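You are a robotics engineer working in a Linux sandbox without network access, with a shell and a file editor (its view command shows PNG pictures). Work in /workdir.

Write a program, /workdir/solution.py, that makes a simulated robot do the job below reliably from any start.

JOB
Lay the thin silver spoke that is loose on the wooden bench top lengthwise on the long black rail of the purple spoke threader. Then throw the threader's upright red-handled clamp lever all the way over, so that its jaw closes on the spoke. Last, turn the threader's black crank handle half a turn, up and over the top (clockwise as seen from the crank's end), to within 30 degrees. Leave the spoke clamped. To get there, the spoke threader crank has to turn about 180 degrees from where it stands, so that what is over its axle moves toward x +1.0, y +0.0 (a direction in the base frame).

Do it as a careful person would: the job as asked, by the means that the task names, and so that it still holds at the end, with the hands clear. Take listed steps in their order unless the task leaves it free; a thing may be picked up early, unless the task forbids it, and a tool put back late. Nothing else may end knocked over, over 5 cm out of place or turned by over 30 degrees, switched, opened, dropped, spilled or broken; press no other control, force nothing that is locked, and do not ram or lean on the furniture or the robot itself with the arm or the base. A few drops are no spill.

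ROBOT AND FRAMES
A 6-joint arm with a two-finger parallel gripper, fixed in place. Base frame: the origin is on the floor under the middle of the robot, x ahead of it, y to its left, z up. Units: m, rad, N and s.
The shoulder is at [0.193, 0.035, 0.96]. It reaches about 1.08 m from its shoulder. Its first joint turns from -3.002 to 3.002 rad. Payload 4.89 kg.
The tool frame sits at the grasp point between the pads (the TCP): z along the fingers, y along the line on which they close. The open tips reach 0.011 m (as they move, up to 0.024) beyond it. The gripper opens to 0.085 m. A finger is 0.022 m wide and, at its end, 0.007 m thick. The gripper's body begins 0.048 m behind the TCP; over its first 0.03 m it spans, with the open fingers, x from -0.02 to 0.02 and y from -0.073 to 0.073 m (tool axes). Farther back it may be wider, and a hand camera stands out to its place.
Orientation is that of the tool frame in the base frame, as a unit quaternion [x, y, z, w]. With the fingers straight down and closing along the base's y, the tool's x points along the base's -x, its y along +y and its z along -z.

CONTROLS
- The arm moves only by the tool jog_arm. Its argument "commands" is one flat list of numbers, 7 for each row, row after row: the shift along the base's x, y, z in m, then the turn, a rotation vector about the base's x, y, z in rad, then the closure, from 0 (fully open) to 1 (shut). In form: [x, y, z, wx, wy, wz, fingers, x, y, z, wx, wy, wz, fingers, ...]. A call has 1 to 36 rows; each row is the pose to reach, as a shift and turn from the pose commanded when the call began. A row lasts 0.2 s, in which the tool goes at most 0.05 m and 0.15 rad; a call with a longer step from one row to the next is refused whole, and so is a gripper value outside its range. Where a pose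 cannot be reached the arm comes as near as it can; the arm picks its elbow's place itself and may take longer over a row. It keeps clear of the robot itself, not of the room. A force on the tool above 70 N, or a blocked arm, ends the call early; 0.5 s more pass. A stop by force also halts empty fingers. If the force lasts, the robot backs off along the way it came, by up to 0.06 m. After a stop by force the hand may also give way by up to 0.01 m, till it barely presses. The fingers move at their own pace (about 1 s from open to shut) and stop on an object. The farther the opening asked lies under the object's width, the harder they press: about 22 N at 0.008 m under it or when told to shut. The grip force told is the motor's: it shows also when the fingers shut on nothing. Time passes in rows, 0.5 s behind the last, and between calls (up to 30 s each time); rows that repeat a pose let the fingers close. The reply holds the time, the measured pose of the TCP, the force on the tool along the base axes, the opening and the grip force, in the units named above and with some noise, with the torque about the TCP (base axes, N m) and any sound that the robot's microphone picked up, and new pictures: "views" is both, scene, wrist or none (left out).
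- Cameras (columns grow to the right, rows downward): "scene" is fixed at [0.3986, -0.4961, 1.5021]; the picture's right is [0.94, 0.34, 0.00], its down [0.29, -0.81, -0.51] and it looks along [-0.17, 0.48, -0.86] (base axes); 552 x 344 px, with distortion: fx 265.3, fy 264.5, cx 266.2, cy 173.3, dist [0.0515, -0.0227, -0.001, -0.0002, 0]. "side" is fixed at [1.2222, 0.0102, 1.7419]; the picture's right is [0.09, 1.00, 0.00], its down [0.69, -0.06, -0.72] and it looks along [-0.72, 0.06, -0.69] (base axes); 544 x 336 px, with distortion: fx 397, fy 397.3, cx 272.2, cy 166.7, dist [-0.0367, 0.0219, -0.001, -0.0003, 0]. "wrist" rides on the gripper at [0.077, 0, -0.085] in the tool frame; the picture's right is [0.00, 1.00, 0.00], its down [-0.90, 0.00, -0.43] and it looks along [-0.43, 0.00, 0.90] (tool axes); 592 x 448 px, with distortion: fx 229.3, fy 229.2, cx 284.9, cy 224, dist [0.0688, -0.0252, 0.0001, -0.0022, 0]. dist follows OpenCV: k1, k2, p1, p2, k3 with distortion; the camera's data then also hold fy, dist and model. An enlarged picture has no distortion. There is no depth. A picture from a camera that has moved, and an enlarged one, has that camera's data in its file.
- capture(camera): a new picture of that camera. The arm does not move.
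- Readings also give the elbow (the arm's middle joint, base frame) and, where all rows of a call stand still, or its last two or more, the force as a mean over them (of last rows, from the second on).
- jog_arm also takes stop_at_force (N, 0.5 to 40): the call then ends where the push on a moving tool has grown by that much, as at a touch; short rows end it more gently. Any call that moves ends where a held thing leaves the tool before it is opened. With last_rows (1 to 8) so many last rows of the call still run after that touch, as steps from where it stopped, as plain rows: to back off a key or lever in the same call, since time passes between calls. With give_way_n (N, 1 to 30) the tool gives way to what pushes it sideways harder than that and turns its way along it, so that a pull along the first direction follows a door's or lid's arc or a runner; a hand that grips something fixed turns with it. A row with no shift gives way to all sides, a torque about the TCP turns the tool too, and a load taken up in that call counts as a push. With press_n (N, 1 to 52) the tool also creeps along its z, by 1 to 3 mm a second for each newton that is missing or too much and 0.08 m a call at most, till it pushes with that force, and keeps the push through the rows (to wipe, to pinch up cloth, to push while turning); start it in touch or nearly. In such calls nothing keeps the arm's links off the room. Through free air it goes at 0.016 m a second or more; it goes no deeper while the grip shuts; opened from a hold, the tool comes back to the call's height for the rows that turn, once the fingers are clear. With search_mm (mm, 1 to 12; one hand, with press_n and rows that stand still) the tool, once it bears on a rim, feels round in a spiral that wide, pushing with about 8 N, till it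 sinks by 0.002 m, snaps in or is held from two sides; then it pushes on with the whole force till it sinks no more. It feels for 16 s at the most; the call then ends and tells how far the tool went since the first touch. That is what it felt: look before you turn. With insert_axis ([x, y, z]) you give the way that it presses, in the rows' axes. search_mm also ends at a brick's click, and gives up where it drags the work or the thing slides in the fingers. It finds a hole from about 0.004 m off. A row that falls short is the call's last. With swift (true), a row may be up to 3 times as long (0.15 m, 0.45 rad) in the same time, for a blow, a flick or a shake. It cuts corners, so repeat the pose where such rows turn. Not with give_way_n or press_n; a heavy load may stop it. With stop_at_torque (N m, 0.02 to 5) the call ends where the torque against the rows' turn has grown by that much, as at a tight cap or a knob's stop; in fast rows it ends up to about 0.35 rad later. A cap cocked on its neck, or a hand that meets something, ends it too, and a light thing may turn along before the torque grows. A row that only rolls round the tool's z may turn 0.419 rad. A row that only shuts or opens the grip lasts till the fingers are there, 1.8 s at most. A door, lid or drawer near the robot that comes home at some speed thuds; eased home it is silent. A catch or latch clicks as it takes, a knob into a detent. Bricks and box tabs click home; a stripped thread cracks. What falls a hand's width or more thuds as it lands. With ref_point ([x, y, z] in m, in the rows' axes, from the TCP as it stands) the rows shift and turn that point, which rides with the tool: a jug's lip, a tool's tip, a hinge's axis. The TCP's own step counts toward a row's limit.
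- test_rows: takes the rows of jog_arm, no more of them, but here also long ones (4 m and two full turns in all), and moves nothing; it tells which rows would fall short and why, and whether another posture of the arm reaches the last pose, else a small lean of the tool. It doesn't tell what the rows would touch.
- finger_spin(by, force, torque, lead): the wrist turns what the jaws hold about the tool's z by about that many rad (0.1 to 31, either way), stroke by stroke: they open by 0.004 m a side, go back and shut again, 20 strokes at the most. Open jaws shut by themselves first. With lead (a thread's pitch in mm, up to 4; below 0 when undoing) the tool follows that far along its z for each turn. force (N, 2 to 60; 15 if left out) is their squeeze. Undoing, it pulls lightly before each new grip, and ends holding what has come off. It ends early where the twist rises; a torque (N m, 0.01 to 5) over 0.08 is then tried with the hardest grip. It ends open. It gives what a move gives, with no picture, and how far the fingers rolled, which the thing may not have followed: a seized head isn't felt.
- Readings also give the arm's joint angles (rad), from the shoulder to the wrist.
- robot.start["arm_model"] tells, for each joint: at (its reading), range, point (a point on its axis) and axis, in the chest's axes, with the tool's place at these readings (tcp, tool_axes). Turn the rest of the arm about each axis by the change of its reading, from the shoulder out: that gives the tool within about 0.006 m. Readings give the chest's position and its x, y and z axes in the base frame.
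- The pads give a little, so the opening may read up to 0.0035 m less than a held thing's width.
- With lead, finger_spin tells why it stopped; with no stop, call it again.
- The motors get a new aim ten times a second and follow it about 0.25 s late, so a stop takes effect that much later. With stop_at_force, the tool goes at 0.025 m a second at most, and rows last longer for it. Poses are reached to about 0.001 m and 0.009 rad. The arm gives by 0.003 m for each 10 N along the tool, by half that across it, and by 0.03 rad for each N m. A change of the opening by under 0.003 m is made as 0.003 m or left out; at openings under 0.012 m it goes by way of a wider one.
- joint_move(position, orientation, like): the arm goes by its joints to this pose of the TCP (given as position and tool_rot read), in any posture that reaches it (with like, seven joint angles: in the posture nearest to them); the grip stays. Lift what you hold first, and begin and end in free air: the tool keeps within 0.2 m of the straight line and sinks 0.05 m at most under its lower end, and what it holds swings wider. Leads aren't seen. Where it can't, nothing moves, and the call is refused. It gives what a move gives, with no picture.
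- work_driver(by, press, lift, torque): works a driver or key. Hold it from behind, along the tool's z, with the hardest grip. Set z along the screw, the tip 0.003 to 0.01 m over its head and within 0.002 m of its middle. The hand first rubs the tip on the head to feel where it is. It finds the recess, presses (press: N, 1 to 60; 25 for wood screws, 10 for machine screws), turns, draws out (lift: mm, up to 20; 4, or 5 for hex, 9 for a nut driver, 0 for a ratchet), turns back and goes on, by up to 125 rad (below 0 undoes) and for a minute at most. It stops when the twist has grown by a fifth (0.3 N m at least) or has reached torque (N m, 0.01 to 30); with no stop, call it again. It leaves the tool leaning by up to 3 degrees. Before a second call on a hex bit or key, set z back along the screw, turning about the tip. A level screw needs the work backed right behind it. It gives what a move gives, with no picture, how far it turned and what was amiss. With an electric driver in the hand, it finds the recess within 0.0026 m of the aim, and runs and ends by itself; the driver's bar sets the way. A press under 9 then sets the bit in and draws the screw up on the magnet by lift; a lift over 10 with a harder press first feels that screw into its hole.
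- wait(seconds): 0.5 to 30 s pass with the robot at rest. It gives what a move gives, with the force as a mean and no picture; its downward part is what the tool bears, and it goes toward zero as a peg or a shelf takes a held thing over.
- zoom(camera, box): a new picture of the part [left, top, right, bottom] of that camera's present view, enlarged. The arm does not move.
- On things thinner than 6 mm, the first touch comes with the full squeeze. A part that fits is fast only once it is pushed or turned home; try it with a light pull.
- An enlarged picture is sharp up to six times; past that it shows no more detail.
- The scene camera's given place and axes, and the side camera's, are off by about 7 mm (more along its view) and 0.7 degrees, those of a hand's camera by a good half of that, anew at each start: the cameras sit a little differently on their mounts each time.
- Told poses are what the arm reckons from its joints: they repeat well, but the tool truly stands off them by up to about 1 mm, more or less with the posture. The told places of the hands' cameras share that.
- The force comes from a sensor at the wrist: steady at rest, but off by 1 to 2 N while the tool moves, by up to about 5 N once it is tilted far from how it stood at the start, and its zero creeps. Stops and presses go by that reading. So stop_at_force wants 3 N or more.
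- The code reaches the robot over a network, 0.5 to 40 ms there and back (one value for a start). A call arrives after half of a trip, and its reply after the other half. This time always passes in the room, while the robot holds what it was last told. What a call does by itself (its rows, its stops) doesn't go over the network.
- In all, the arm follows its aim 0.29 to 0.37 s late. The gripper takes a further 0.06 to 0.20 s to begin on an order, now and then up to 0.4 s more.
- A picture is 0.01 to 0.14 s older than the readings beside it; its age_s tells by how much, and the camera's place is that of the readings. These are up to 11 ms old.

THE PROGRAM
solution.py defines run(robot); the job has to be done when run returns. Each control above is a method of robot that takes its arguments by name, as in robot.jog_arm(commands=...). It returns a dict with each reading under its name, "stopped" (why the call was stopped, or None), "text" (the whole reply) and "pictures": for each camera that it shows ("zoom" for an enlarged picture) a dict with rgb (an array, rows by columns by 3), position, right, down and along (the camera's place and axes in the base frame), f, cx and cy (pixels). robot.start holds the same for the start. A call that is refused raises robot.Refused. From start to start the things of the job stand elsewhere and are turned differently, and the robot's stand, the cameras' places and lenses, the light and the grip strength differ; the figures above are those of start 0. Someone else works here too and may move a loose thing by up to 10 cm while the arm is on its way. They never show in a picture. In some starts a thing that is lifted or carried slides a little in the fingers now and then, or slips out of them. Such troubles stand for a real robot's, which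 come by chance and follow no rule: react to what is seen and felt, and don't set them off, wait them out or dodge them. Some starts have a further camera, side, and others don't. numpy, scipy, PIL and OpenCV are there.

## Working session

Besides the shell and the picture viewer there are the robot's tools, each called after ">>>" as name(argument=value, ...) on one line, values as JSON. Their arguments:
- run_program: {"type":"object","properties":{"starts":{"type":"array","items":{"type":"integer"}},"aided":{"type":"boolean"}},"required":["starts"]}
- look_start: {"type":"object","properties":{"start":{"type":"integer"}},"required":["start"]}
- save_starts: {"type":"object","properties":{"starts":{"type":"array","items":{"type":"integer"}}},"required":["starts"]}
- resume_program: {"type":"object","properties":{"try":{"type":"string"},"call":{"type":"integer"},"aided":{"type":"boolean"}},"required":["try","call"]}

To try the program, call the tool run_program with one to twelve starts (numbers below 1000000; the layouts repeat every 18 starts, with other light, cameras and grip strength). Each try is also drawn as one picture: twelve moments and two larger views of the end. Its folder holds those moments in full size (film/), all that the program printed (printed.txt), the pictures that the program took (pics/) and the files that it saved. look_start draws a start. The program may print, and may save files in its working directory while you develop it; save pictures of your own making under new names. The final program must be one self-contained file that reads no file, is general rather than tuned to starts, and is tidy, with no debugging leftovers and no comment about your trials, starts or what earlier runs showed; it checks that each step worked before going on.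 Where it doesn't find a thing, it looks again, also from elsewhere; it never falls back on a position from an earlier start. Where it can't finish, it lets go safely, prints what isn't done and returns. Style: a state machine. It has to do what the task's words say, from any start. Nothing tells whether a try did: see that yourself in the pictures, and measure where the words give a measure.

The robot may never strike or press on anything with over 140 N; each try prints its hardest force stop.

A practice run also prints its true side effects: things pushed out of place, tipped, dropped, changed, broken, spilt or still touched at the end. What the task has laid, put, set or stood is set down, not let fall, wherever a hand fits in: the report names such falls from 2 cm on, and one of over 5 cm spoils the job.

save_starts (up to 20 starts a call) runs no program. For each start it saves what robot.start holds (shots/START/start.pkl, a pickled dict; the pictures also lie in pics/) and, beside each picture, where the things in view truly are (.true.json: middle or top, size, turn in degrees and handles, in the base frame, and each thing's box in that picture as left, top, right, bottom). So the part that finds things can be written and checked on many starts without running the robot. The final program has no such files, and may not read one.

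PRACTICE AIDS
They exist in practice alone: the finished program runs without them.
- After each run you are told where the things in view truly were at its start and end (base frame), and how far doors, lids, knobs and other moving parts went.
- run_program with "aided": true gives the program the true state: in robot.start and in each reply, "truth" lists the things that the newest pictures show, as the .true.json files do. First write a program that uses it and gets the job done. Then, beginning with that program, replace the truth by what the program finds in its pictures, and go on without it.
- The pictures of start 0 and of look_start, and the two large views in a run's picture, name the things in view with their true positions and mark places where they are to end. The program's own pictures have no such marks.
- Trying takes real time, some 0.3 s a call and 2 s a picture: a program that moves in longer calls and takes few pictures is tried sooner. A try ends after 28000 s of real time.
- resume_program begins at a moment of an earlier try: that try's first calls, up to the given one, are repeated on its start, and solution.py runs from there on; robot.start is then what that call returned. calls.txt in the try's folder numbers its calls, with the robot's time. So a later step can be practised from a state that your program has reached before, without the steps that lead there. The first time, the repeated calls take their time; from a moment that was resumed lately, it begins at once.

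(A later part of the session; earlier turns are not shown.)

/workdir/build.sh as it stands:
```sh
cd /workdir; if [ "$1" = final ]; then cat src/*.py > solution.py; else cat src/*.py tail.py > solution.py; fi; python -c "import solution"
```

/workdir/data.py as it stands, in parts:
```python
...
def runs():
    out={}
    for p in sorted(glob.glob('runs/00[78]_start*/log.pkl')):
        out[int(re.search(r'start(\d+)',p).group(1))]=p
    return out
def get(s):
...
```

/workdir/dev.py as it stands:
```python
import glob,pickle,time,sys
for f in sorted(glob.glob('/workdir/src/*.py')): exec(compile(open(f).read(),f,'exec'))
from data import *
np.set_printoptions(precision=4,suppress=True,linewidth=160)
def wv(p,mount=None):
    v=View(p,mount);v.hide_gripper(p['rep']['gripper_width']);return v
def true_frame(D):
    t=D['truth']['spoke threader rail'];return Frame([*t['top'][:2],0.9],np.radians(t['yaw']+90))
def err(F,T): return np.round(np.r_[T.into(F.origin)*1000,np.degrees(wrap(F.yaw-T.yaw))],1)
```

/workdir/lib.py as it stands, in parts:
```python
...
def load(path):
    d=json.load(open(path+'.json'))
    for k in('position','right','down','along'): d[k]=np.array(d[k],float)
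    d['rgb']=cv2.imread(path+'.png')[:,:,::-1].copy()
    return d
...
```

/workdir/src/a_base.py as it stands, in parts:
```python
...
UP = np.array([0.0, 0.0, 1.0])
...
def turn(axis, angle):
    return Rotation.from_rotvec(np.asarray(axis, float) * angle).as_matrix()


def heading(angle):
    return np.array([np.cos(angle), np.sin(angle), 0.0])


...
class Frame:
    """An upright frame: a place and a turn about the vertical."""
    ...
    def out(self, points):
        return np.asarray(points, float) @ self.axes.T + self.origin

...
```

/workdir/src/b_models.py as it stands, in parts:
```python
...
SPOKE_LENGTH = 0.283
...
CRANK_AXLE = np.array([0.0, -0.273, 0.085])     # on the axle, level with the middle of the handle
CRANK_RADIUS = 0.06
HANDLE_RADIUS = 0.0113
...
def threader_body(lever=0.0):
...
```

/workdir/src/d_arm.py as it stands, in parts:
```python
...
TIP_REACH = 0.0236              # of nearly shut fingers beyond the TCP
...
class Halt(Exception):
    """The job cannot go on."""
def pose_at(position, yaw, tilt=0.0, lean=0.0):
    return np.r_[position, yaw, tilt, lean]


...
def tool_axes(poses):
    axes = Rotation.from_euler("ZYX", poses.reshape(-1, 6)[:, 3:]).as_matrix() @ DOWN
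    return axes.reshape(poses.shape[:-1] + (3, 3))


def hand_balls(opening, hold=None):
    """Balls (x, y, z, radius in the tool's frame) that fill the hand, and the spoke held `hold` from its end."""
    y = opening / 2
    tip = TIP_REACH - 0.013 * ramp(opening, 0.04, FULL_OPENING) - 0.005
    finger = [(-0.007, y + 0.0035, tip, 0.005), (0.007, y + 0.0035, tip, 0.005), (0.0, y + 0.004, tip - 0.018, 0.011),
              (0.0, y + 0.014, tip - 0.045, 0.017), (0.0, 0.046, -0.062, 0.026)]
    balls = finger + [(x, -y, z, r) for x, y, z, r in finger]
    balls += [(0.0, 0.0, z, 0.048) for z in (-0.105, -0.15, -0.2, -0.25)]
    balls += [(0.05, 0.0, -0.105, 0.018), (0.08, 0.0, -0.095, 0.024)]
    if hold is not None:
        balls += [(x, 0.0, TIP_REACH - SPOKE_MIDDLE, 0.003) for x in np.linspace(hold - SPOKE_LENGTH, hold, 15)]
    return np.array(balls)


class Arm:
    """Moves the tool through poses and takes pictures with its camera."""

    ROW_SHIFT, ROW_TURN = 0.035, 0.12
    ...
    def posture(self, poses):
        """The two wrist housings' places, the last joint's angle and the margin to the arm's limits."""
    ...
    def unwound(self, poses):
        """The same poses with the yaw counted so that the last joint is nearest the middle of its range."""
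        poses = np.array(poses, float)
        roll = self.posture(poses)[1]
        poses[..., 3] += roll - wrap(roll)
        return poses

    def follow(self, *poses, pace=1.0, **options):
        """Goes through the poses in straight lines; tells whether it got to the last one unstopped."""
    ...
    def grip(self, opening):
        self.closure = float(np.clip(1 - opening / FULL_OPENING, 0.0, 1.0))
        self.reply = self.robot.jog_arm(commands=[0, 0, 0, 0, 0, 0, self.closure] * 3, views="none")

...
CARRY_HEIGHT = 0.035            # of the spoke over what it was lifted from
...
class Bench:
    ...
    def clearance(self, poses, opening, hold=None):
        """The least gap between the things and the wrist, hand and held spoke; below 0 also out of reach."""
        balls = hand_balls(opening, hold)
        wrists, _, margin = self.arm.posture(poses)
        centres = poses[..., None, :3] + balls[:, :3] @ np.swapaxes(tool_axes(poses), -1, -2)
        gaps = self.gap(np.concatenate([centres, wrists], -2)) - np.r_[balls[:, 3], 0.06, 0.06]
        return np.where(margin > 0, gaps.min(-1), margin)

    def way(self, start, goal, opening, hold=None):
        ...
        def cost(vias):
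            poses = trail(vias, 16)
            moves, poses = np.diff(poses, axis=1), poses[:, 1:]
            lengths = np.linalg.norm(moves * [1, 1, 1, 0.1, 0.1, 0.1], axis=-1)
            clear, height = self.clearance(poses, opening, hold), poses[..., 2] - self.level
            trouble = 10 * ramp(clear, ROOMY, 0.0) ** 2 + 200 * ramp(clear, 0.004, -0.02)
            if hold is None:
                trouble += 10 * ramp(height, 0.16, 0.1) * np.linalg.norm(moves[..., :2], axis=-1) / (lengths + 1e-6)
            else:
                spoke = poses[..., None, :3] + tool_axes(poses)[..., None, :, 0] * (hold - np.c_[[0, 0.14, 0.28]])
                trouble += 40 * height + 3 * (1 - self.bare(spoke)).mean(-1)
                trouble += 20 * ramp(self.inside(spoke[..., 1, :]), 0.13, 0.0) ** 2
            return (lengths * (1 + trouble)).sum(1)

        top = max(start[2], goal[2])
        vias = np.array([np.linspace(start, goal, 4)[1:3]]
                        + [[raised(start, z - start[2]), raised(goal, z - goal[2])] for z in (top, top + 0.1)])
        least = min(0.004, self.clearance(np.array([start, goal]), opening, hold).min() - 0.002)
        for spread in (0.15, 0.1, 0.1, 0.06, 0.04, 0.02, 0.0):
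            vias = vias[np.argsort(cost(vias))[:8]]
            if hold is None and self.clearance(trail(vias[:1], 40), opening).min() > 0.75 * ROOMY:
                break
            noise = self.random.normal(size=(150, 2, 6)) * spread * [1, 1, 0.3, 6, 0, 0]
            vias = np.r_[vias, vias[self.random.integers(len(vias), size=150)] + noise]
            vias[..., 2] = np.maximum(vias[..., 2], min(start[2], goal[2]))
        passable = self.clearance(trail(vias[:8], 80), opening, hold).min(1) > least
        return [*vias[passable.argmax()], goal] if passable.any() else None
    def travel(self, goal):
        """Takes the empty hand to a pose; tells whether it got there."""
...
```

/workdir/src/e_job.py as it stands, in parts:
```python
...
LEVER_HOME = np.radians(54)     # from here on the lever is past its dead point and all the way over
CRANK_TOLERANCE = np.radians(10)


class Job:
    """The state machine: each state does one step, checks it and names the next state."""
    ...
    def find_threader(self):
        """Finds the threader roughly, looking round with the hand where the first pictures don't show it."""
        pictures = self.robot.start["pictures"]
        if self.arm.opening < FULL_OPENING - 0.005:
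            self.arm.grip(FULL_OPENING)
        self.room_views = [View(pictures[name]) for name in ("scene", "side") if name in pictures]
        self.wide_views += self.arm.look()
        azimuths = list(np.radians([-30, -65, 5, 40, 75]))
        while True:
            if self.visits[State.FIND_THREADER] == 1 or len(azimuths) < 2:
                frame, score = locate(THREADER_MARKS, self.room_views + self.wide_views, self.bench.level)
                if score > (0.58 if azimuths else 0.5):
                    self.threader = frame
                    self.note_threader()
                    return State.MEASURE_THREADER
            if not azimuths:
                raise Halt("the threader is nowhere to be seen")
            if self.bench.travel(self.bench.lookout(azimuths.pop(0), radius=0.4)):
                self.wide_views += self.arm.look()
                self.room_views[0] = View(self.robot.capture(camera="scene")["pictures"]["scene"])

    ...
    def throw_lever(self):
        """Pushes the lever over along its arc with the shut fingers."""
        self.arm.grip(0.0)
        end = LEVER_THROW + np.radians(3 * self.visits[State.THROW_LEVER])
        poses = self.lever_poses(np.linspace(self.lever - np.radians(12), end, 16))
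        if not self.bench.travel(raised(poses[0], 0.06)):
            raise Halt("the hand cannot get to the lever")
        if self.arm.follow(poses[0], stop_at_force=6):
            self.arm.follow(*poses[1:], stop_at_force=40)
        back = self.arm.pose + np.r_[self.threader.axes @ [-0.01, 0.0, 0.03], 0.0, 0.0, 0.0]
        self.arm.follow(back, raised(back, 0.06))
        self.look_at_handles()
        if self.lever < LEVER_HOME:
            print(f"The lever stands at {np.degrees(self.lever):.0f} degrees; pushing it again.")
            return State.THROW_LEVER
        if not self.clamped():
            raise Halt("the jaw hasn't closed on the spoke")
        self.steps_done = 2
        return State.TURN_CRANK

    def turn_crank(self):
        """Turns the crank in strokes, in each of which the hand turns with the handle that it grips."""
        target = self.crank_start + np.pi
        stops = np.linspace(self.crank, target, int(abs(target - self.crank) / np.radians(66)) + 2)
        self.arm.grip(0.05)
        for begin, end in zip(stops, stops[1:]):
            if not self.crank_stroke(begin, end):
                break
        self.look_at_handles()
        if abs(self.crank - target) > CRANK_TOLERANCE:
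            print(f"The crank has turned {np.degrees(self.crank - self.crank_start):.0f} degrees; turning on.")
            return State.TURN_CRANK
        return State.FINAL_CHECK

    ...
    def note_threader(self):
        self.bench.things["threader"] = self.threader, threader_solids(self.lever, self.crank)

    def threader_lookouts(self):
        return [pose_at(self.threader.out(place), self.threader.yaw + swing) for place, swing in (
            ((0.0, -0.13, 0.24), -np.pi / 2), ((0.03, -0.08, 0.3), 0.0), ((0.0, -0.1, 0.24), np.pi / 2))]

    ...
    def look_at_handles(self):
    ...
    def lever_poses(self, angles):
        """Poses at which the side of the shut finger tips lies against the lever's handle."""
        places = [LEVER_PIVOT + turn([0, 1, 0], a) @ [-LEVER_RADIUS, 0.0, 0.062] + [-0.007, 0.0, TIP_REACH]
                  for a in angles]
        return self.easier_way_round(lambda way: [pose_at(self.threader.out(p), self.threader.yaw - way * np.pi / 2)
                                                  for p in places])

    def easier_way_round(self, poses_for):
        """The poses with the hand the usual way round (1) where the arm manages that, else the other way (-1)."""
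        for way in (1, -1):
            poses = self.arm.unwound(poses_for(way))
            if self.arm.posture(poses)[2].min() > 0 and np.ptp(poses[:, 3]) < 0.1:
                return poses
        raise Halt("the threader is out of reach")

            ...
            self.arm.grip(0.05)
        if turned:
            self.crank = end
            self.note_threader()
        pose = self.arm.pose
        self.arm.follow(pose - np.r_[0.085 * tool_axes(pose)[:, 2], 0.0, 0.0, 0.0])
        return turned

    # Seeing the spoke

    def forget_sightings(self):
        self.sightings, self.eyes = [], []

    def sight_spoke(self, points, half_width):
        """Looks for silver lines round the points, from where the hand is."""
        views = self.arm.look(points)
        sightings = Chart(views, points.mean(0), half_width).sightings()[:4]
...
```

View /workdir/v/a.png

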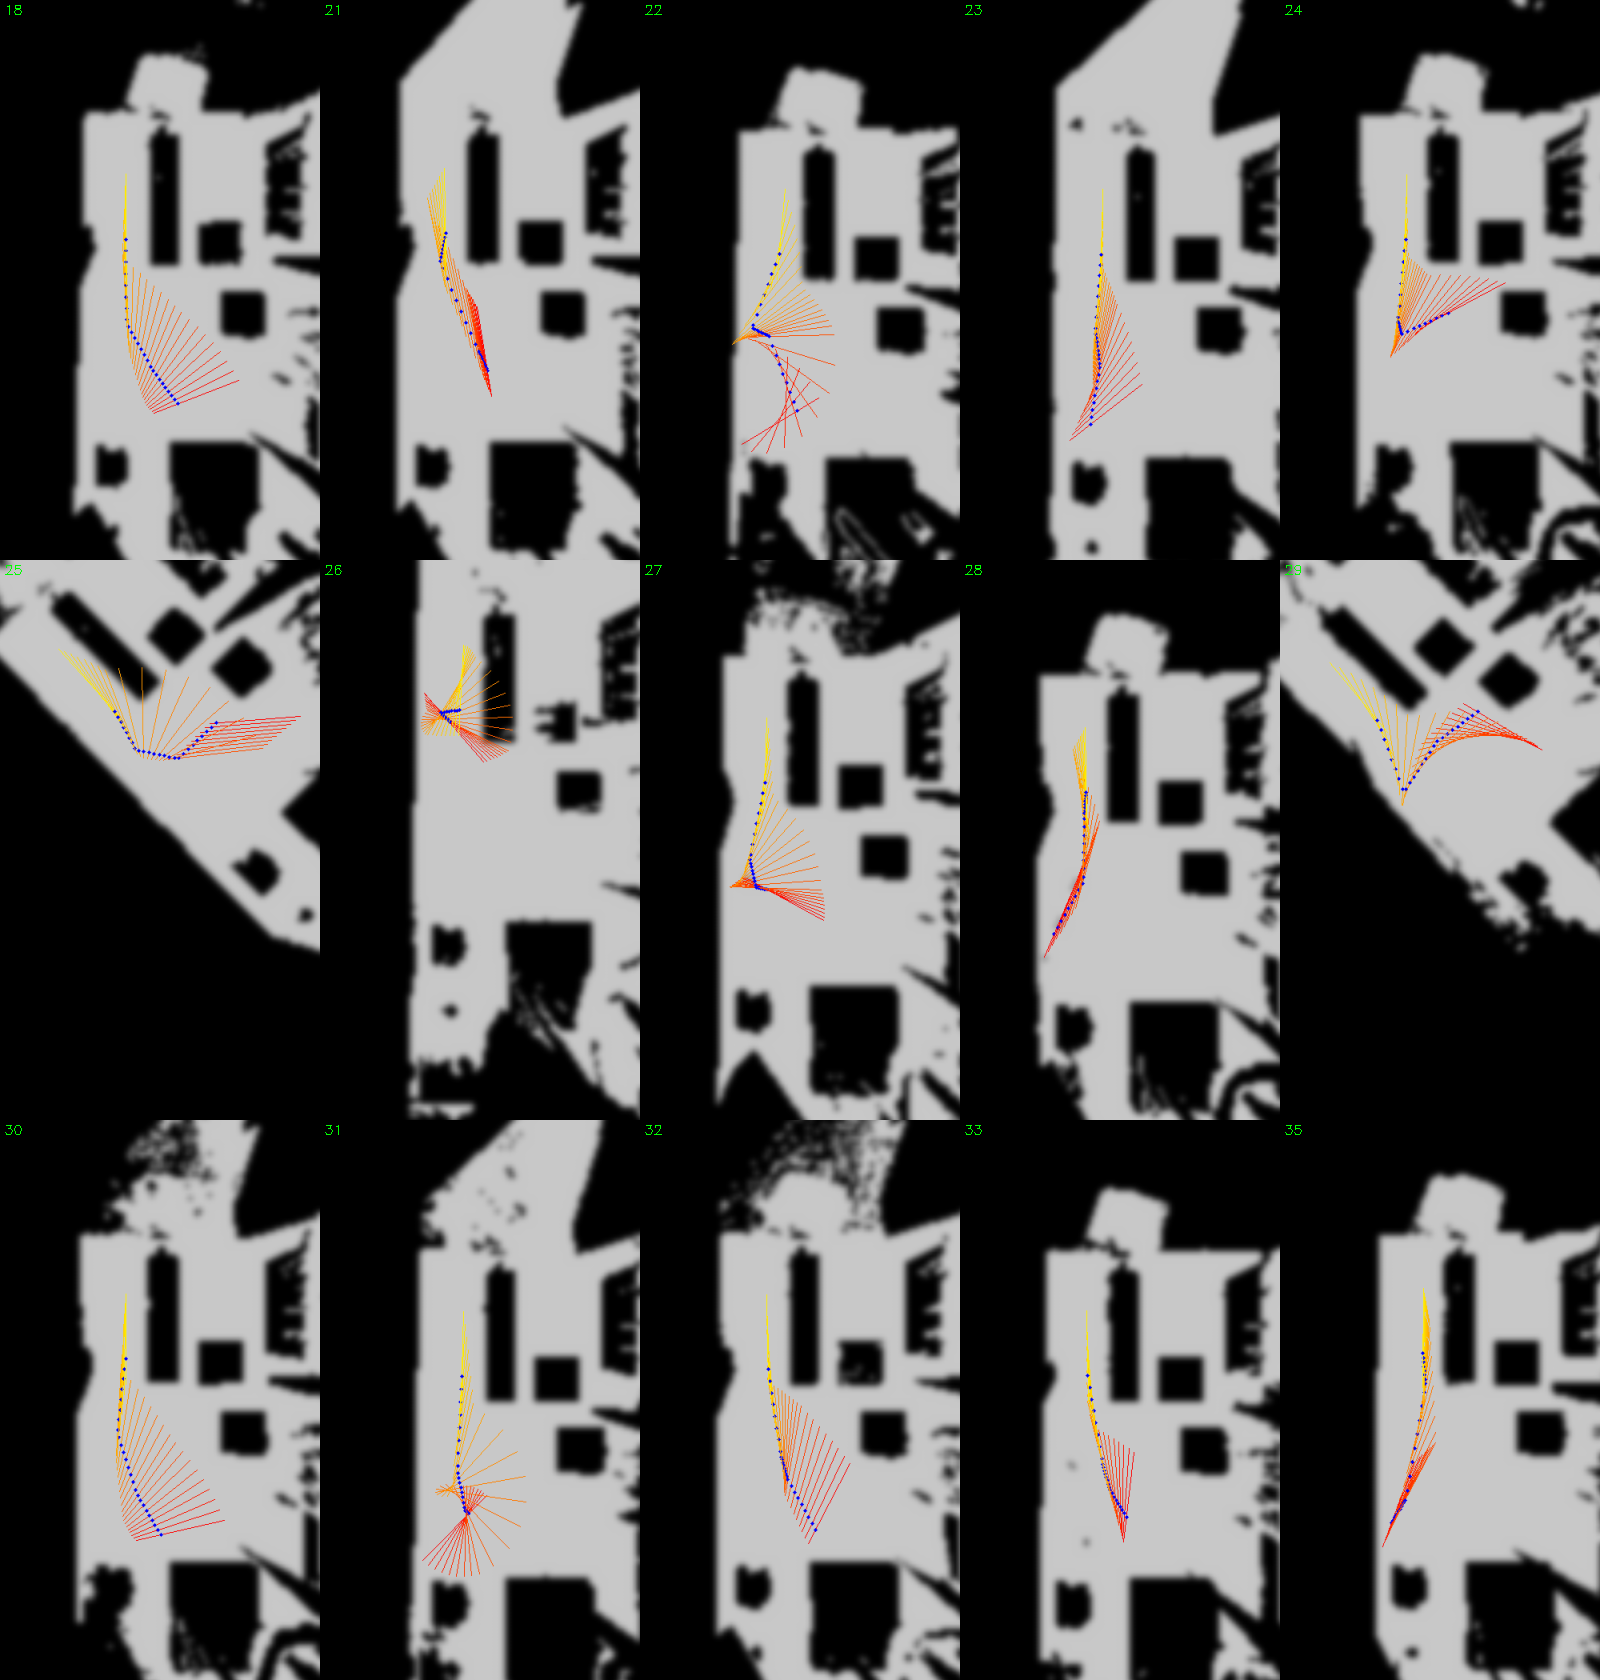

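```bash
cd /workdir && sh build.sh
```

```text
(no output)
```

>>> run_program(starts=[9,3], aided=true)

```text
start 9: the program ran to its end; ended at 129 s after 93 calls; force stops 0; side effects: none; picture: runs/009_start9/film.png
truly, at the start (base frame, m): blank spoke middle [0.493, 0.302, 0.902], turned 29.0 degrees; spoke threader rail top [0.55, -0.15, 0.96], turned -90.0 degrees; spoke clamp lever middle [0.59, -0.23, 1.002], turned to 0.0 degrees (shut 0.0, open 60.0); spoke threader crank middle [0.509, -0.403, 0.985], turned to 90.0 degrees (shut 0.0, open 360.0)
truly, at the end (base frame, m): blank spoke middle [0.565, -0.145, 0.962], turned -90.0 degrees; spoke threader rail top [0.55, -0.15, 0.96], turned -90.0 degrees; spoke clamp lever middle [0.626, -0.23, 0.982], turned to 58.3 degrees (shut 0.0, open 60.0); spoke threader crank middle [0.529, -0.403, 1.021], turned to 149.5 degrees (shut 0.0, open 360.0); thread rolling die middle [0.565, -0.302, 0.962], turned to 149.5 degrees (shut 0.0, open 360.0); spoke clamp jaw middle [0.555, -0.23, 0.965], slid to 0.0331 (shut 0.0, open 0.034); spoke carton middle [0.9, -0.325, 1.05], turned -81.0 degrees; spoke carton middle [0.9, -0.25, 1.05], turned -84.0 degrees; spoke carton middle [0.9, -0.175, 1.05], turned -87.0 degrees
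truly, parts that move: spoke clamp lever turns from 0 (shut) to 60 (open) degrees: 0 at the start, 0 to 59.4 on the way, 58.3 at the end; spoke threader crank turns from 0 (shut) to 360 (open) degrees: 90 at the start, 89.6 to 149.6 on the way, 149.5 at the end; thread rolling die turns from 0 (shut) to 360 (open) degrees: 90 at the start, 89.6 to 149.6 on the way, 149.5 at the end; spoke clamp jaw slides from 0 (shut) to 34 (open) mm: 0 at the start, 0 to 33.7 on the way, 33.1 at the end; gauge needle turns from 0 (shut) to 270 (open) degrees: 135 at the start, 135 to 135 on the way, 135 at the end; rotor feeler slides from 0 (shut) to 20 (open) mm: 0 at the start, 0 to 0 on the way, 0 at the end; rotor on the gauge turns from 0 (shut) to 360 (open) degrees: 0 at the start, 0 to 0 on the way, 0 at the end
Stopped, as the threader is out of reach. Not done: turning the crank half a turn.

start 3: the program ran to its end; ended at 190 s after 140 calls; force stops 0; side effects: none; picture: runs/009_start3/film.png
truly, at the start (base frame, m): blank spoke middle [0.56, 0.345, 0.902], turned -99.0 degrees; spoke threader rail top [0.55, -0.1, 0.96], turned -90.0 degrees; spoke clamp lever middle [0.59, -0.18, 1.002], turned to 0.0 degrees (shut 0.0, open 60.0); spoke threader crank middle [0.509, -0.353, 0.985], turned to 90.0 degrees (shut 0.0, open 360.0); spoke clamp jaw middle [0.522, -0.18, 0.965], slid to 0.0 (shut 0.0, open 0.034); thread rolling die middle [0.564, -0.254, 0.962], turned to 90.0 degrees (shut 0.0, open 360.0)
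truly, at the end (base frame, m): blank spoke middle [0.565, -0.095, 0.962], turned -90.0 degrees; spoke threader rail top [0.55, -0.1, 0.96], turned -90.0 degrees; spoke clamp lever middle [0.626, -0.18, 0.982], turned to 58.4 degrees (shut 0.0, open 60.0); spoke threader crank middle [0.591, -0.353, 0.983], turned to 272.6 degrees (shut 0.0, open 360.0); spoke carton middle [0.9, -0.05, 1.05], turned -90.0 degrees; spoke carton middle [0.9, -0.125, 1.05], turned -87.0 degrees; spoke carton middle [0.9, -0.2, 1.05], turned -84.0 degrees; rotor on the gauge middle [0.797, 0.217, 1.05], turned to 0.0 degrees (shut 0.0, open 360.0); spoke carton middle [0.9, -0.275, 1.05], turned -81.0 degrees; rag middle [0.73, 0.003, 0.903], its own corners [[0.799, -0.067, 0.906], [0.801, 0.071, 0.905], [0.662, 0.074, 0.903], [0.66, -0.065, 0.904]], 100% lying open; spoke clamp jaw middle [0.555, -0.18, 0.965], slid to 0.0331 (shut 0.0, open 0.034); thread rolling die middle [0.564, -0.25, 0.962], turned to 272.6 degrees (shut 0.0, open 360.0); rotor feeler middle [0.714, 0.275, 0.995], slid to 0.0 (shut 0.0, open 0.02)
truly, parts that move: spoke clamp lever turns from 0 (shut) to 60 (open) degrees: 0 at the start, 0 to 59.4 on the way, 58.4 at the end; spoke threader crank turns from 0 (shut) to 360 (open) degrees: 90 at the start, 90 to 272.6 on the way, 272.6 at the end; spoke clamp jaw slides from 0 (shut) to 34 (open) mm: 0 at the start, 0 to 33.6 on the way, 33.1 at the end; thread rolling die turns from 0 (shut) to 360 (open) degrees: 90 at the start, 90 to 272.6 on the way, 272.6 at the end; gauge needle turns from 0 (shut) to 270 (open) degrees: 135 at the start, 135 to 135 on the way, 135 at the end; rotor feeler slides from 0 (shut) to 20 (open) mm: 0 at the start, 0 to 0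 on the way, 0 at the end; rotor on the gauge turns from 0 (shut) to 360 (open) degrees: 0 at the start, 0 to 0 on the way, 0 at the end; wheel bench upper left drawer slides from 0 (shut) to 380 (open) mm: 0 at the start, 0 to 0 on the way, 0 at the end
Done: the spoke is clamped on the rail and the crank has made its half turn.
```

```bash
cd /workdir && cat runs/009_start9/states.txt runs/009_start3/states.txt | cut -c1-150; cat > t12.py <<'E'
from dev import *
log=pickle.load(open('runs/009_start9/log.pkl','rb'))
for n,kw,r in log[-12:]:
    if n=='jog_arm': print(r['position'],r['joint angles'],r['ft_force'],r['gripper_width'])
class R: pass
r=R();r.start=log[0][2];j=Job(r)
for O,f in(((.55,-.1),0),((.55,-.15),0),((.6,-.35),0),((.55,-.35),0),((.6,-.05),0),((.35,-.46),-45),((.39,-.42),-45)):
  T=Frame([*O,.9],np.radians(f))
  for way in(1,-1):
    o=[]
    for b in(0,60,120):
        begin,end=np.radians([b,b+60])
        def gripping(angle, way, back=0.005):
            lean = angle - (begin + end) / 2
            place = CRANK_AXLE + turn([0, 1, 0], angle) @ [-CRANK_RADIUS, 0, 0] + turn([0, 1, 0], lean) @ UP * back
            return pose_at(T.out(place), T.yaw + way * np.pi / 2, 0.0, way * lean)
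        P=j.arm.unwound([gripping(begin,way,.09),gripping(begin,way),gripping(end,way),gripping(end,way,.09)]);w,roll,m=j.arm.posture(P)
        o.append(f"roll {roll.min():.2f}..{roll.max():.2f} str {np.linalg.norm(w[:,1]-j.arm.shoulder,axis=1).min():.2f}..{np.linalg.norm(w[:,1]-j.arm.shoulder,axis=1).max():.2f}")
    print(O,f,way,' | '.join(o))
E
python t12.py
```

```text
find_threader t=0 cpu=0.2 lvl=0.9000 sp=None hold=None L=0.0 C=0.0 ['threader']
measure_threader t=13 cpu=3.1 lvl=0.8999 sp=None hold=None L=-0.4 C=-1.7 ['threader']
survey t=28 cpu=4.0 lvl=0.8999 sp=None hold=None L=-0.4 C=-1.7 ['threader', 'gauge', 'stand']
find_spoke t=28 cpu=0.0 lvl=0.8999 sp=[[-179, 385, 2], [69, 521, 2]] hold=None L=-0.4 C=-1.7 ['threader', 'gauge', 'stand']
pick t=43 cpu=0.1 lvl=0.9001 sp=[[-179, 385, 2], [69, 521, 2]] hold=0.07998115215360836 L=-0.4 C=-1.7 ['threader', 'gauge', 'stand']
carry t=54 cpu=0.9 lvl=0.9001 sp=[[-179, 385, 2], [69, 521, 2]] hold=0.07899617065189903 L=-0.4 C=-1.7 ['threader', 'gauge', 'stand']
lay t=63 cpu=0.1 lvl=0.9001 sp=[[0, 143, 63], [-2, -140, 63]] hold=None L=-0.4 C=-1.7 ['threader', 'gauge', 'stand']
find_spoke t=72 cpu=1.6 lvl=0.9001 sp=[[1, 145, 60], [-2, -138, 62]] hold=None L=-0.4 C=-1.7 ['threader', 'gauge', 'stand']
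throw_lever t=104 cpu=1.9 lvl=0.9001 sp=[[14, 144, 59], [14, -139, 60]] hold=None L=61.4 C=-2.1 ['threader', 'gauge', 'stand']
find_threader t=0 cpu=0.2 lvl=0.9000 sp=None hold=None L=0.0 C=0.0 ['threader']
measure_threader t=13 cpu=3.2 lvl=0.8935 sp=None hold=None L=-0.2 C=3.0 ['threader']
survey t=27 cpu=3.3 lvl=0.8935 sp=None hold=None L=-0.2 C=3.0 ['threader', 'gauge', 'stand']
find_spoke t=27 cpu=0.1 lvl=0.8935 sp=[[31, 584, 2], [-15, 305, 2]] hold=None L=-0.2 C=3.0 ['threader', 'gauge', 'stand']
pick t=45 cpu=0.2 lvl=0.8999 sp=[[31, 584, -5], [-15, 305, -4]] hold=0.07747542067762703 L=-0.2 C=3.0 ['threader', 'gauge', 'stand']
carry t=52 cpu=1.1 lvl=0.8999 sp=[[31, 584, -5], [-15, 305, -4]] hold=0.0780017814950371 L=-0.2 C=3.0 ['threader', 'gauge', 'stand']
lay t=61 cpu=0.1 lvl=0.8999 sp=[[0, 143, 64], [0, -140, 64]] hold=None L=-0.2 C=3.0 ['threader', 'gauge', 'stand']
find_spoke t=74 cpu=1.7 lvl=0.8999 sp=[[-1, 144, 65], [-2, -139, 60]] hold=None L=-0.2 C=3.0 ['threader', 'gauge', 'stand']
throw_lever t=108 cpu=1.9 lvl=0.8999 sp=[[13, 146, 63], [13, -137, 62]] hold=None L=60.5 C=4.0 ['threader', 'gauge', 'stand']
turn_crank t=181 cpu=0.7 lvl=0.8999 sp=[[13, 146, 63], [13, -137, 62]] hold=None L=59.2 C=181.0 ['threader', 'gauge', 'stand']
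final_check t=190 cpu=1.7 lvl=0.8999 sp=[[13, 146, 62], [13, -137, 62]] hold=None L=59.2 C=181.0 ['threader', 'gauge', 'stand']
[0.6598, 0.0291, 1.2607] [-0.115, 0.155, 0.0, 1.169, 1.527, 1.719, 0.618] [-0.2, 0.2, 0.1] 0.05
[0.4453, -0.4227, 1.0606] [-1.285, 0.028, 0.0, 1.883, 2.073, 1.072, -2.81] [0.9, 0.7, 0.8] 0.05
[0.4709, -0.4223, 1.0173] [-1.234, 0.106, 0.0, 1.923, 2.215, 1.079, -2.763] [0.1, 1.2, 0.5] 0.05
[0.4881, -0.4235, 0.9874] [-1.203, 0.169, 0.0, 1.943, 2.318, 1.087, -2.717] [0.2, 1.2, 0.2] 0.05
[0.4883, -0.4235, 0.9876] [-1.203, 0.169, 0.0, 1.943, 2.318, 1.086, -2.717] [1.3, 1.2, 0.9] 0.0232
[0.5216, -0.4233, 1.04] [-0.815, 0.553, 0.0, 1.11, 1.288, 1.944, -2.313] [-0.6, -0.9, -2.2] 0.0232
[0.5216, -0.4233, 1.04] [-0.815, 0.553, 0.0, 1.108, 1.288, 1.944, -2.313] [-0.3, 2.1, 0.4] 0.0504
[0.5638, -0.4225, 1.1138] [-0.773, 0.667, 0.0, 0.731, 1.009, 1.929, -2.271] [-0.5, 1.9, 0.0] 0.0504
[0.5641, -0.4226, 1.1737] [-0.773, 0.737, 0.0, 0.45, 0.799, 1.929, -2.271] [-0.8, 1.6, -0.2] 0.0504
(0.55, -0.1) 0 1 roll -2.77..-2.22 str 0.43..0.74 | roll -2.70..-2.17 str 0.47..0.79 | roll -2.57..-2.15 str 0.51..0.79
(0.55, -0.1) 0 -1 roll 0.37..0.92 str 0.43..0.74 | roll 0.44..0.97 str 0.47..0.79 | roll 0.57..1.00 str 0.51..0.79
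(0.55, -0.15) 0 1 roll -2.81..-2.27 str 0.46..0.77 | roll -2.74..-2.22 str 0.50..0.81 | roll -2.62..-2.19 str 0.54..0.81
(0.55, -0.15) 0 -1 roll 0.34..0.88 str 0.46..0.77 | roll 0.40..0.93 str 0.50..0.81 | roll 0.52..0.95 str 0.54..0.81
(0.6, -0.35) 0 1 roll -2.82..-2.39 str 0.65..0.91 | roll -2.78..-2.34 str 0.68..0.95 | roll -2.69..-2.31 str 0.71..0.95
(0.6, -0.35) 0 -1 roll 0.32..0.76 str 0.65..0.91 | roll 0.37..0.81 str 0.68..0.95 | roll 0.45..0.83 str 0.71..0.95
(0.55, -0.35) 0 1 roll -2.90..-2.43 str 0.62..0.87 | roll -2.85..-2.38 str 0.66..0.92 | roll -2.76..-2.35 str 0.68..0.92
(0.55, -0.35) 0 -1 roll 0.24..0.71 str 0.62..0.87 | roll 0.29..0.76 str 0.66..0.92 | roll 0.38..0.79 str 0.68..0.92
(0.6, -0.05) 0 1 roll -2.60..-2.12 str 0.42..0.76 | roll -2.54..-2.08 str 0.47..0.81 | roll -2.43..-2.06 str 0.51..0.81
(0.6, -0.05) 0 -1 roll 0.54..1.02 str 0.42..0.76 | roll 0.60..1.06 str 0.47..0.81 | roll 0.71..1.08 str 0.51..0.81
(0.35, -0.46) -45 1 roll -2.69..-2.20 str 0.46..0.78 | roll -2.63..-2.16 str 0.51..0.83 | roll -2.52..-2.14 str 0.54..0.83
(0.35, -0.46) -45 -1 roll 0.45..0.94 str 0.46..0.78 | roll 0.51..0.98 str 0.51..0.83 | roll 0.62..1.01 str 0.54..0.83
(0.39, -0.42) -45 1 roll -2.64..-2.15 str 0.43..0.76 | roll -2.57..-2.10 str 0.47..0.81 | roll -2.46..-2.08 str 0.51..0.81
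(0.39, -0.42) -45 -1 roll 0.50..1.00 str 0.43..0.76 | roll 0.57..1.04 str 0.47..0.81 | roll 0.68..1.06 str 0.51..0.81
```

View /workdir/runs/009_start3/film.png

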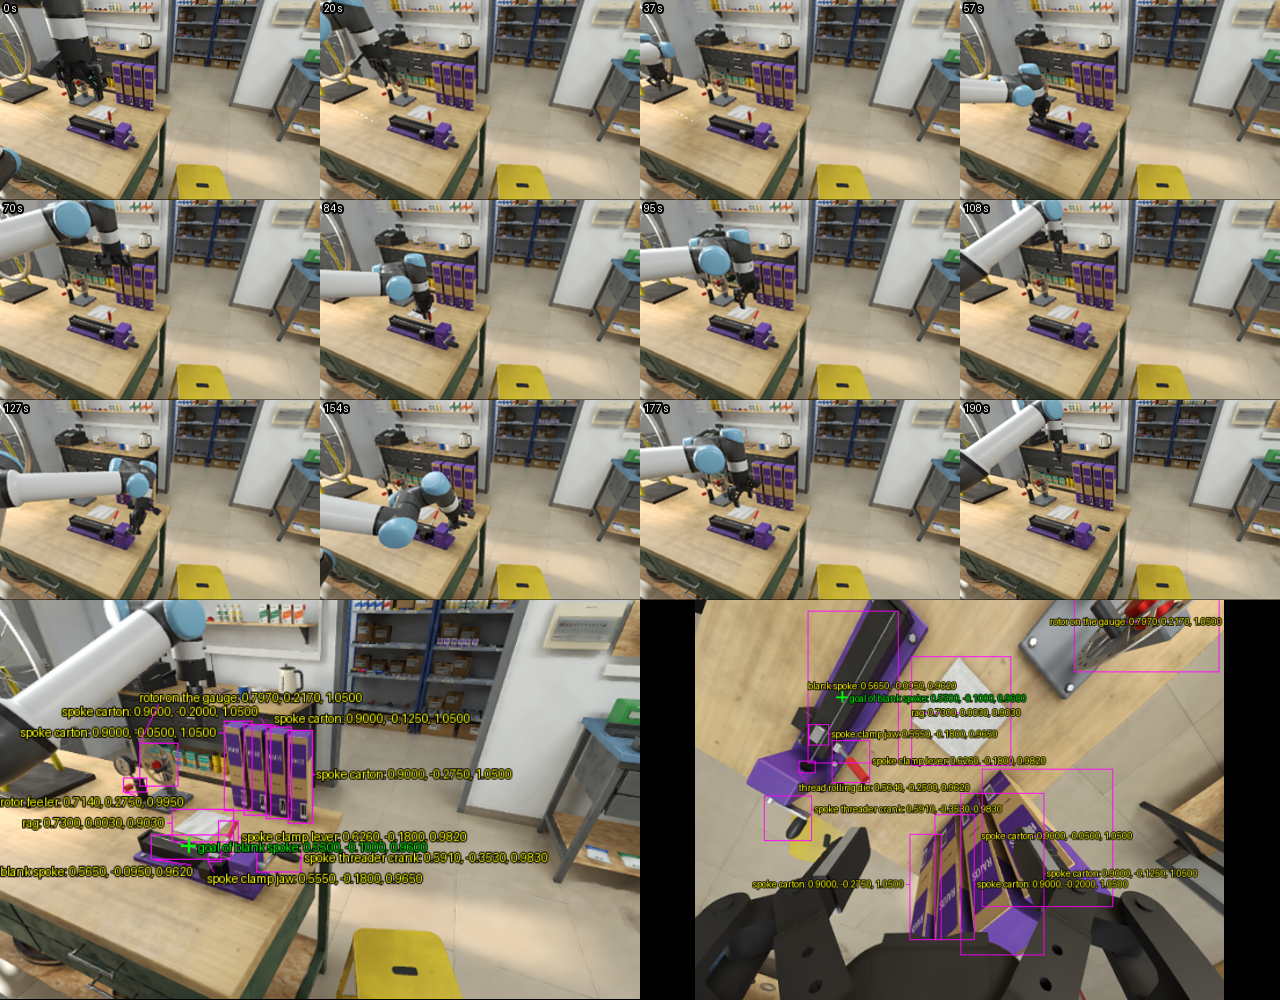

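```bash
cd /workdir && python - <<'E'
p='src/e_job.py';s=open(p).read()
a=s.index("        stops = np.linspace(self.crank, target");b=s.index("        self.look_at_handles()\n        if abs(self.crank - target)")
s=s[:a]+'''        self.arm.grip(CRANK_OPENING)
        while self.crank != target and self.crank_stroke(target):
            pass
'''+s[b:]
a=s.index("        return self.easier_way_round(lambda way: [pose_at");b=s.index("    # Seeing the spoke")
s=s[:a]+'''        for swing in (-np.pi / 2, np.pi / 2):
            poses = self.arm.unwound([pose_at(self.threader.out(p), self.threader.yaw + swing) for p in places])
            if self.arm.posture(poses)[2].min() > 0:
                return poses
        raise Halt("the lever is out of reach")

    def crank_pose(self, angle, lean, side, back=0.005):
        """The pose that grips the crank's handle from `lean` off the vertical, or stands `back` from it."""
        place = CRANK_AXLE + turn([0, 1, 0], angle) @ [-CRANK_RADIUS, 0, 0] + turn([0, 1, 0], lean) @ UP * back
        return self.arm.unwound(pose_at(self.threader.out(place), self.threader.yaw + side * np.pi / 2, 0.0, side * lean))

    def plan_stroke(self, target):
        """End angle, first lean and camera side of a stroke toward the target that is in easy reach and clear."""
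        plans = []
        for count, middle, side in itertools.product(range(1, 10), np.radians(np.arange(-45, 46, 5)), (1, -1)):
            sweep = (target - self.crank) / count
            if abs(sweep) < np.radians(66) and abs(middle) + abs(sweep) / 2 < np.radians(58):
                plans.append((abs(middle) - 2 * abs(sweep) - side, count, sweep, middle - sweep / 2, side))
        for _, count, sweep, lean, side in sorted(plans):
            poses = np.array([self.crank_pose(self.crank + a, lean + a, side, back)
                              for a in (0.0, sweep) for back in (0.005, CRANK_STANDOFF)])
            wrists, _, margin = self.arm.posture(poses)
            body = Frame(self.threader.origin, self.threader.yaw), threader_body(self.lever)
            if (margin.min() > 0.012 and np.ptp(poses[:, 3]) < 0.1 and wrists[..., 2].min() > self.bench.level + 0.1
                    and self.bench.clearance(poses, CRANK_OPENING, things=dict(self.bench.things, threader=body)).min() > 0.006):
                return target if count == 1 else self.crank + sweep, lean, side
        raise Halt("the crank is out of reach")

    def crank_stroke(self, target):
        """Grips the handle, turns it part of the way and lets go; tells whether it stayed in the grip."""
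        def gripped():
            return abs(self.arm.opening - 2 * HANDLE_RADIUS) < 0.006

        end, lean, side = self.plan_stroke(target)
        arc = [self.crank_pose(a, lean + a - self.crank, side) for a in np.linspace(self.crank, end, 13)]
        if not (self.bench.travel(self.crank_pose(self.crank, lean, side, CRANK_STANDOFF))
                and self.arm.follow(self.crank_pose(self.crank, lean, side, 0.04))):
            raise Halt("the hand cannot get to the crank")
        turned = False
        if self.arm.follow(arc[0], stop_at_force=8):
            self.arm.grip(0.0)
            turned = gripped() and self.arm.follow(*arc[1:], pace=0.6) and gripped()
            self.arm.grip(CRANK_OPENING)
        if turned:
            self.crank = end
            self.note_threader()
        pose = self.arm.pose
        self.arm.follow(pose - np.r_[(CRANK_STANDOFF - 0.005) * tool_axes(pose)[:, 2], 0.0, 0.0, 0.0])
        return turned

'''+s[b:]
s=s.replace("CRANK_TOLERANCE = np.radians(10)\n","CRANK_TOLERANCE = np.radians(10)\nCRANK_OPENING = 0.05\nCRANK_STANDOFF = 0.08\n")
s=s.replace("""            body = Frame(self.threader.origin, self.threader.yaw), threader_body(self.lever)
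""","")
s=s.replace("""                    and self.bench.clearance(poses, CRANK_OPENING, things=dict(self.bench.things, threader=body)).min() > 0.006):""","""                    and self.bench.clearance(poses, CRANK_OPENING).min() > 0.006):""")
s=s.replace("""        plans = []
        for count""","""        self.bench.things["threader"] = self.threader, threader_body(self.lever)
        plans = []
        for count""")
s=s.replace("""                return target if count == 1 else self.crank + sweep, lean, side""","""                self.note_threader()
                return target if count == 1 else self.crank + sweep, lean, side""")
open(p,'w').write(s)

p='src/d_arm.py';s=open(p).read()
s=s.replace("trouble += 40 * height +","trouble += 150 * np.maximum(height - TIP_REACH - CARRY_HEIGHT, 0) +")
s=s.replace("""        least = min(0.004""","""        if hold is not None:
            spots = (start + goal) / 2 + self.random.uniform(-0.45, 0.45, (300, 1, 6)) * [1, 1, 0, 0, 0, 0]
            turning = [np.r_[(hold - SPOKE_LENGTH / 2) * heading(p[3]), 0, 0, 0] + (p - start) / 2 + (p - goal) / 2 * 1
                       for p in (start, goal)]
            turning = np.array(turning)
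            turning[:, :2] = [(hold - SPOKE_LENGTH / 2) * heading(p[3])[:2] for p in (start, goal)]
            vias = np.r_[vias, spots + turning]
        least = min(0.004""")
# tidy form of the same seeds
a=s.index("        if hold is not None:\n            spots");b=s.index("        least = min(0.004")
s=s[:a]+'''        if hold is not None:
            spots = (start[:2] + goal[:2]) / 2 + self.random.uniform(-0.45, 0.45, (300, 2))
            vias = np.r_[vias, [[np.r_[spot + (hold - SPOKE_LENGTH / 2) * heading(pose[3])[:2], pose[2:]]
                                 for pose in (start, goal)] for spot in spots]]
'''+s[b:]
s=s.replace("(0.15, 0.1, 0.1, 0.06, 0.04, 0.02, 0.0)","(0.1, 0.07, 0.05, 0.03, 0.02, 0.01, 0.0)")
open(p,'w').write(s)
E
cat > t12.py <<'E'
from dev import *
class R: pass
seen=set()
for s in runs():
    D=get(s);T=true_frame(D);key=tuple(np.round(T.origin[:2],2))
    if key in seen: continue
    seen.add(key)
    r=R();r.start=D['scene']['rep'];j=Job(r);j.threader=T;j.lever=1.02;o=[];t=time.time()
    while j.crank!=np.pi:
        e,l,sd=j.plan_stroke(np.pi);o.append(f'{np.degrees(e):.0f} lean {np.degrees(l):.0f}..{np.degrees(l+e-j.crank):.0f} s{sd}');j.crank=e
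    print(s,key,' | '.join(o),f'{time.time()-t:.1f}',j.arm.posture(j.arm.unwound(j.threader_lookouts()))[2].round(3))
E
python t12.py; python t10.py | cut -c60-
```

```text
18 (np.float64(0.55), np.float64(-0.1)) 60 lean -30..30 s1 | 120 lean -30..30 s1 | 180 lean -30..30 s1 0.0 [0.201 0.151 0.079]
22 (np.float64(0.6), np.float64(-0.05)) 60 lean -30..30 s1 | 120 lean -35..25 s1 | 180 lean -35..25 s1 0.0 [0.18  0.127 0.092]
25 (np.float64(0.39), np.float64(-0.46)) 60 lean -30..30 s1 | 120 lean -45..15 s1 | 180 lean -45..15 s1 0.0 [0.156 0.106 0.087]
26 (np.float64(0.6), np.float64(-0.35)) 36 lean -38..-2 s1 | 72 lean -43..-7 s1 | 108 lean -48..-12 s1 | 144 lean -53..-17 s1 | 180 lean -48..-12 s1 0.1 [0.058 0.029 0.055]
27 (np.float64(0.55), np.float64(-0.15)) 60 lean -30..30 s1 | 120 lean -35..25 s1 | 180 lean -35..25 s1 0.0 [0.184 0.138 0.072]
29 (np.float64(0.35), np.float64(-0.42)) 60 lean -30..30 s1 | 120 lean -35..25 s1 | 180 lean -35..25 s1 0.0 [0.192 0.142 0.082]
33 (np.float64(0.55), np.float64(-0.05)) 60 lean -30..30 s1 | 120 lean -30..30 s1 | 180 lean -30..30 s1 0.0 [0.203 0.16  0.088]
35 (np.float64(0.6), np.float64(-0.1)) 60 lean -30..30 s1 | 120 lean -40..20 s1 | 180 lean -40..20 s1 0.0 [0.167 0.117 0.085]
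.246 1 open 0.03 hold 0.080 True clr 0.037 zmax 0.955 dyaw -68 t 0.1 0.1 1.2
dge 0.259 0 open 0.03 hold 0.080 True clr 0.040 zmax 0.961 dyaw 9 t 0.1 0.0 1.4
dge 0.248 2 open 0.03 hold 0.080 True clr 0.040 zmax 0.957 dyaw -239 t 0.1 0.0 1.1
259 1 open 0.03 hold 0.080 True clr 0.040 zmax 0.956 dyaw -52 t 0.1 0.0 1.0
dge 0.260 1 open 0.03 hold 0.080 True clr 0.026 zmax 0.959 dyaw -62 t 0.1 0.1 1.1
256 0 open 0.03 hold 0.020 True clr 0.026 zmax 0.957 dyaw -131 t 0.0 0.1 1.1
dge 0.253 1 open 0.03 hold 0.080 True clr 0.026 zmax 0.966 dyaw -140 t 0.0 0.1 1.1
248 1 open 0.03 hold 0.080 True clr 0.033 zmax 0.957 dyaw -119 t 0.1 0.0 1.0
dge 0.259 1 open 0.03 hold 0.080 True clr 0.040 zmax 0.957 dyaw -23 t 0.0 0.0 0.9
dge 0.259 4 open 0.03 hold 0.050 False clr 0.026 zmax 0.958 dyaw -166 t 0.0 0.1 1.1
260 1 open 0.03 hold 0.080 True clr 0.040 zmax 0.963 dyaw -77 t 0.0 0.0 1.0
249 2 open 0.03 hold 0.080 True clr 0.038 zmax 0.954 dyaw -225 t 0.0 0.0 0.9
dge 0.260 1 open 0.03 hold 0.050 True clr 0.039 zmax 0.950 dyaw -28 t 0.0 0.1 1.0
dge 0.238 1 open 0.03 hold 0.080 True clr 0.035 zmax 0.953 dyaw -6 t 0.0 0.0 1.1
dge 0.250 1 open 0.03 hold 0.080 True clr 0.040 zmax 0.959 dyaw -21 t 0.0 0.0 0.9
```

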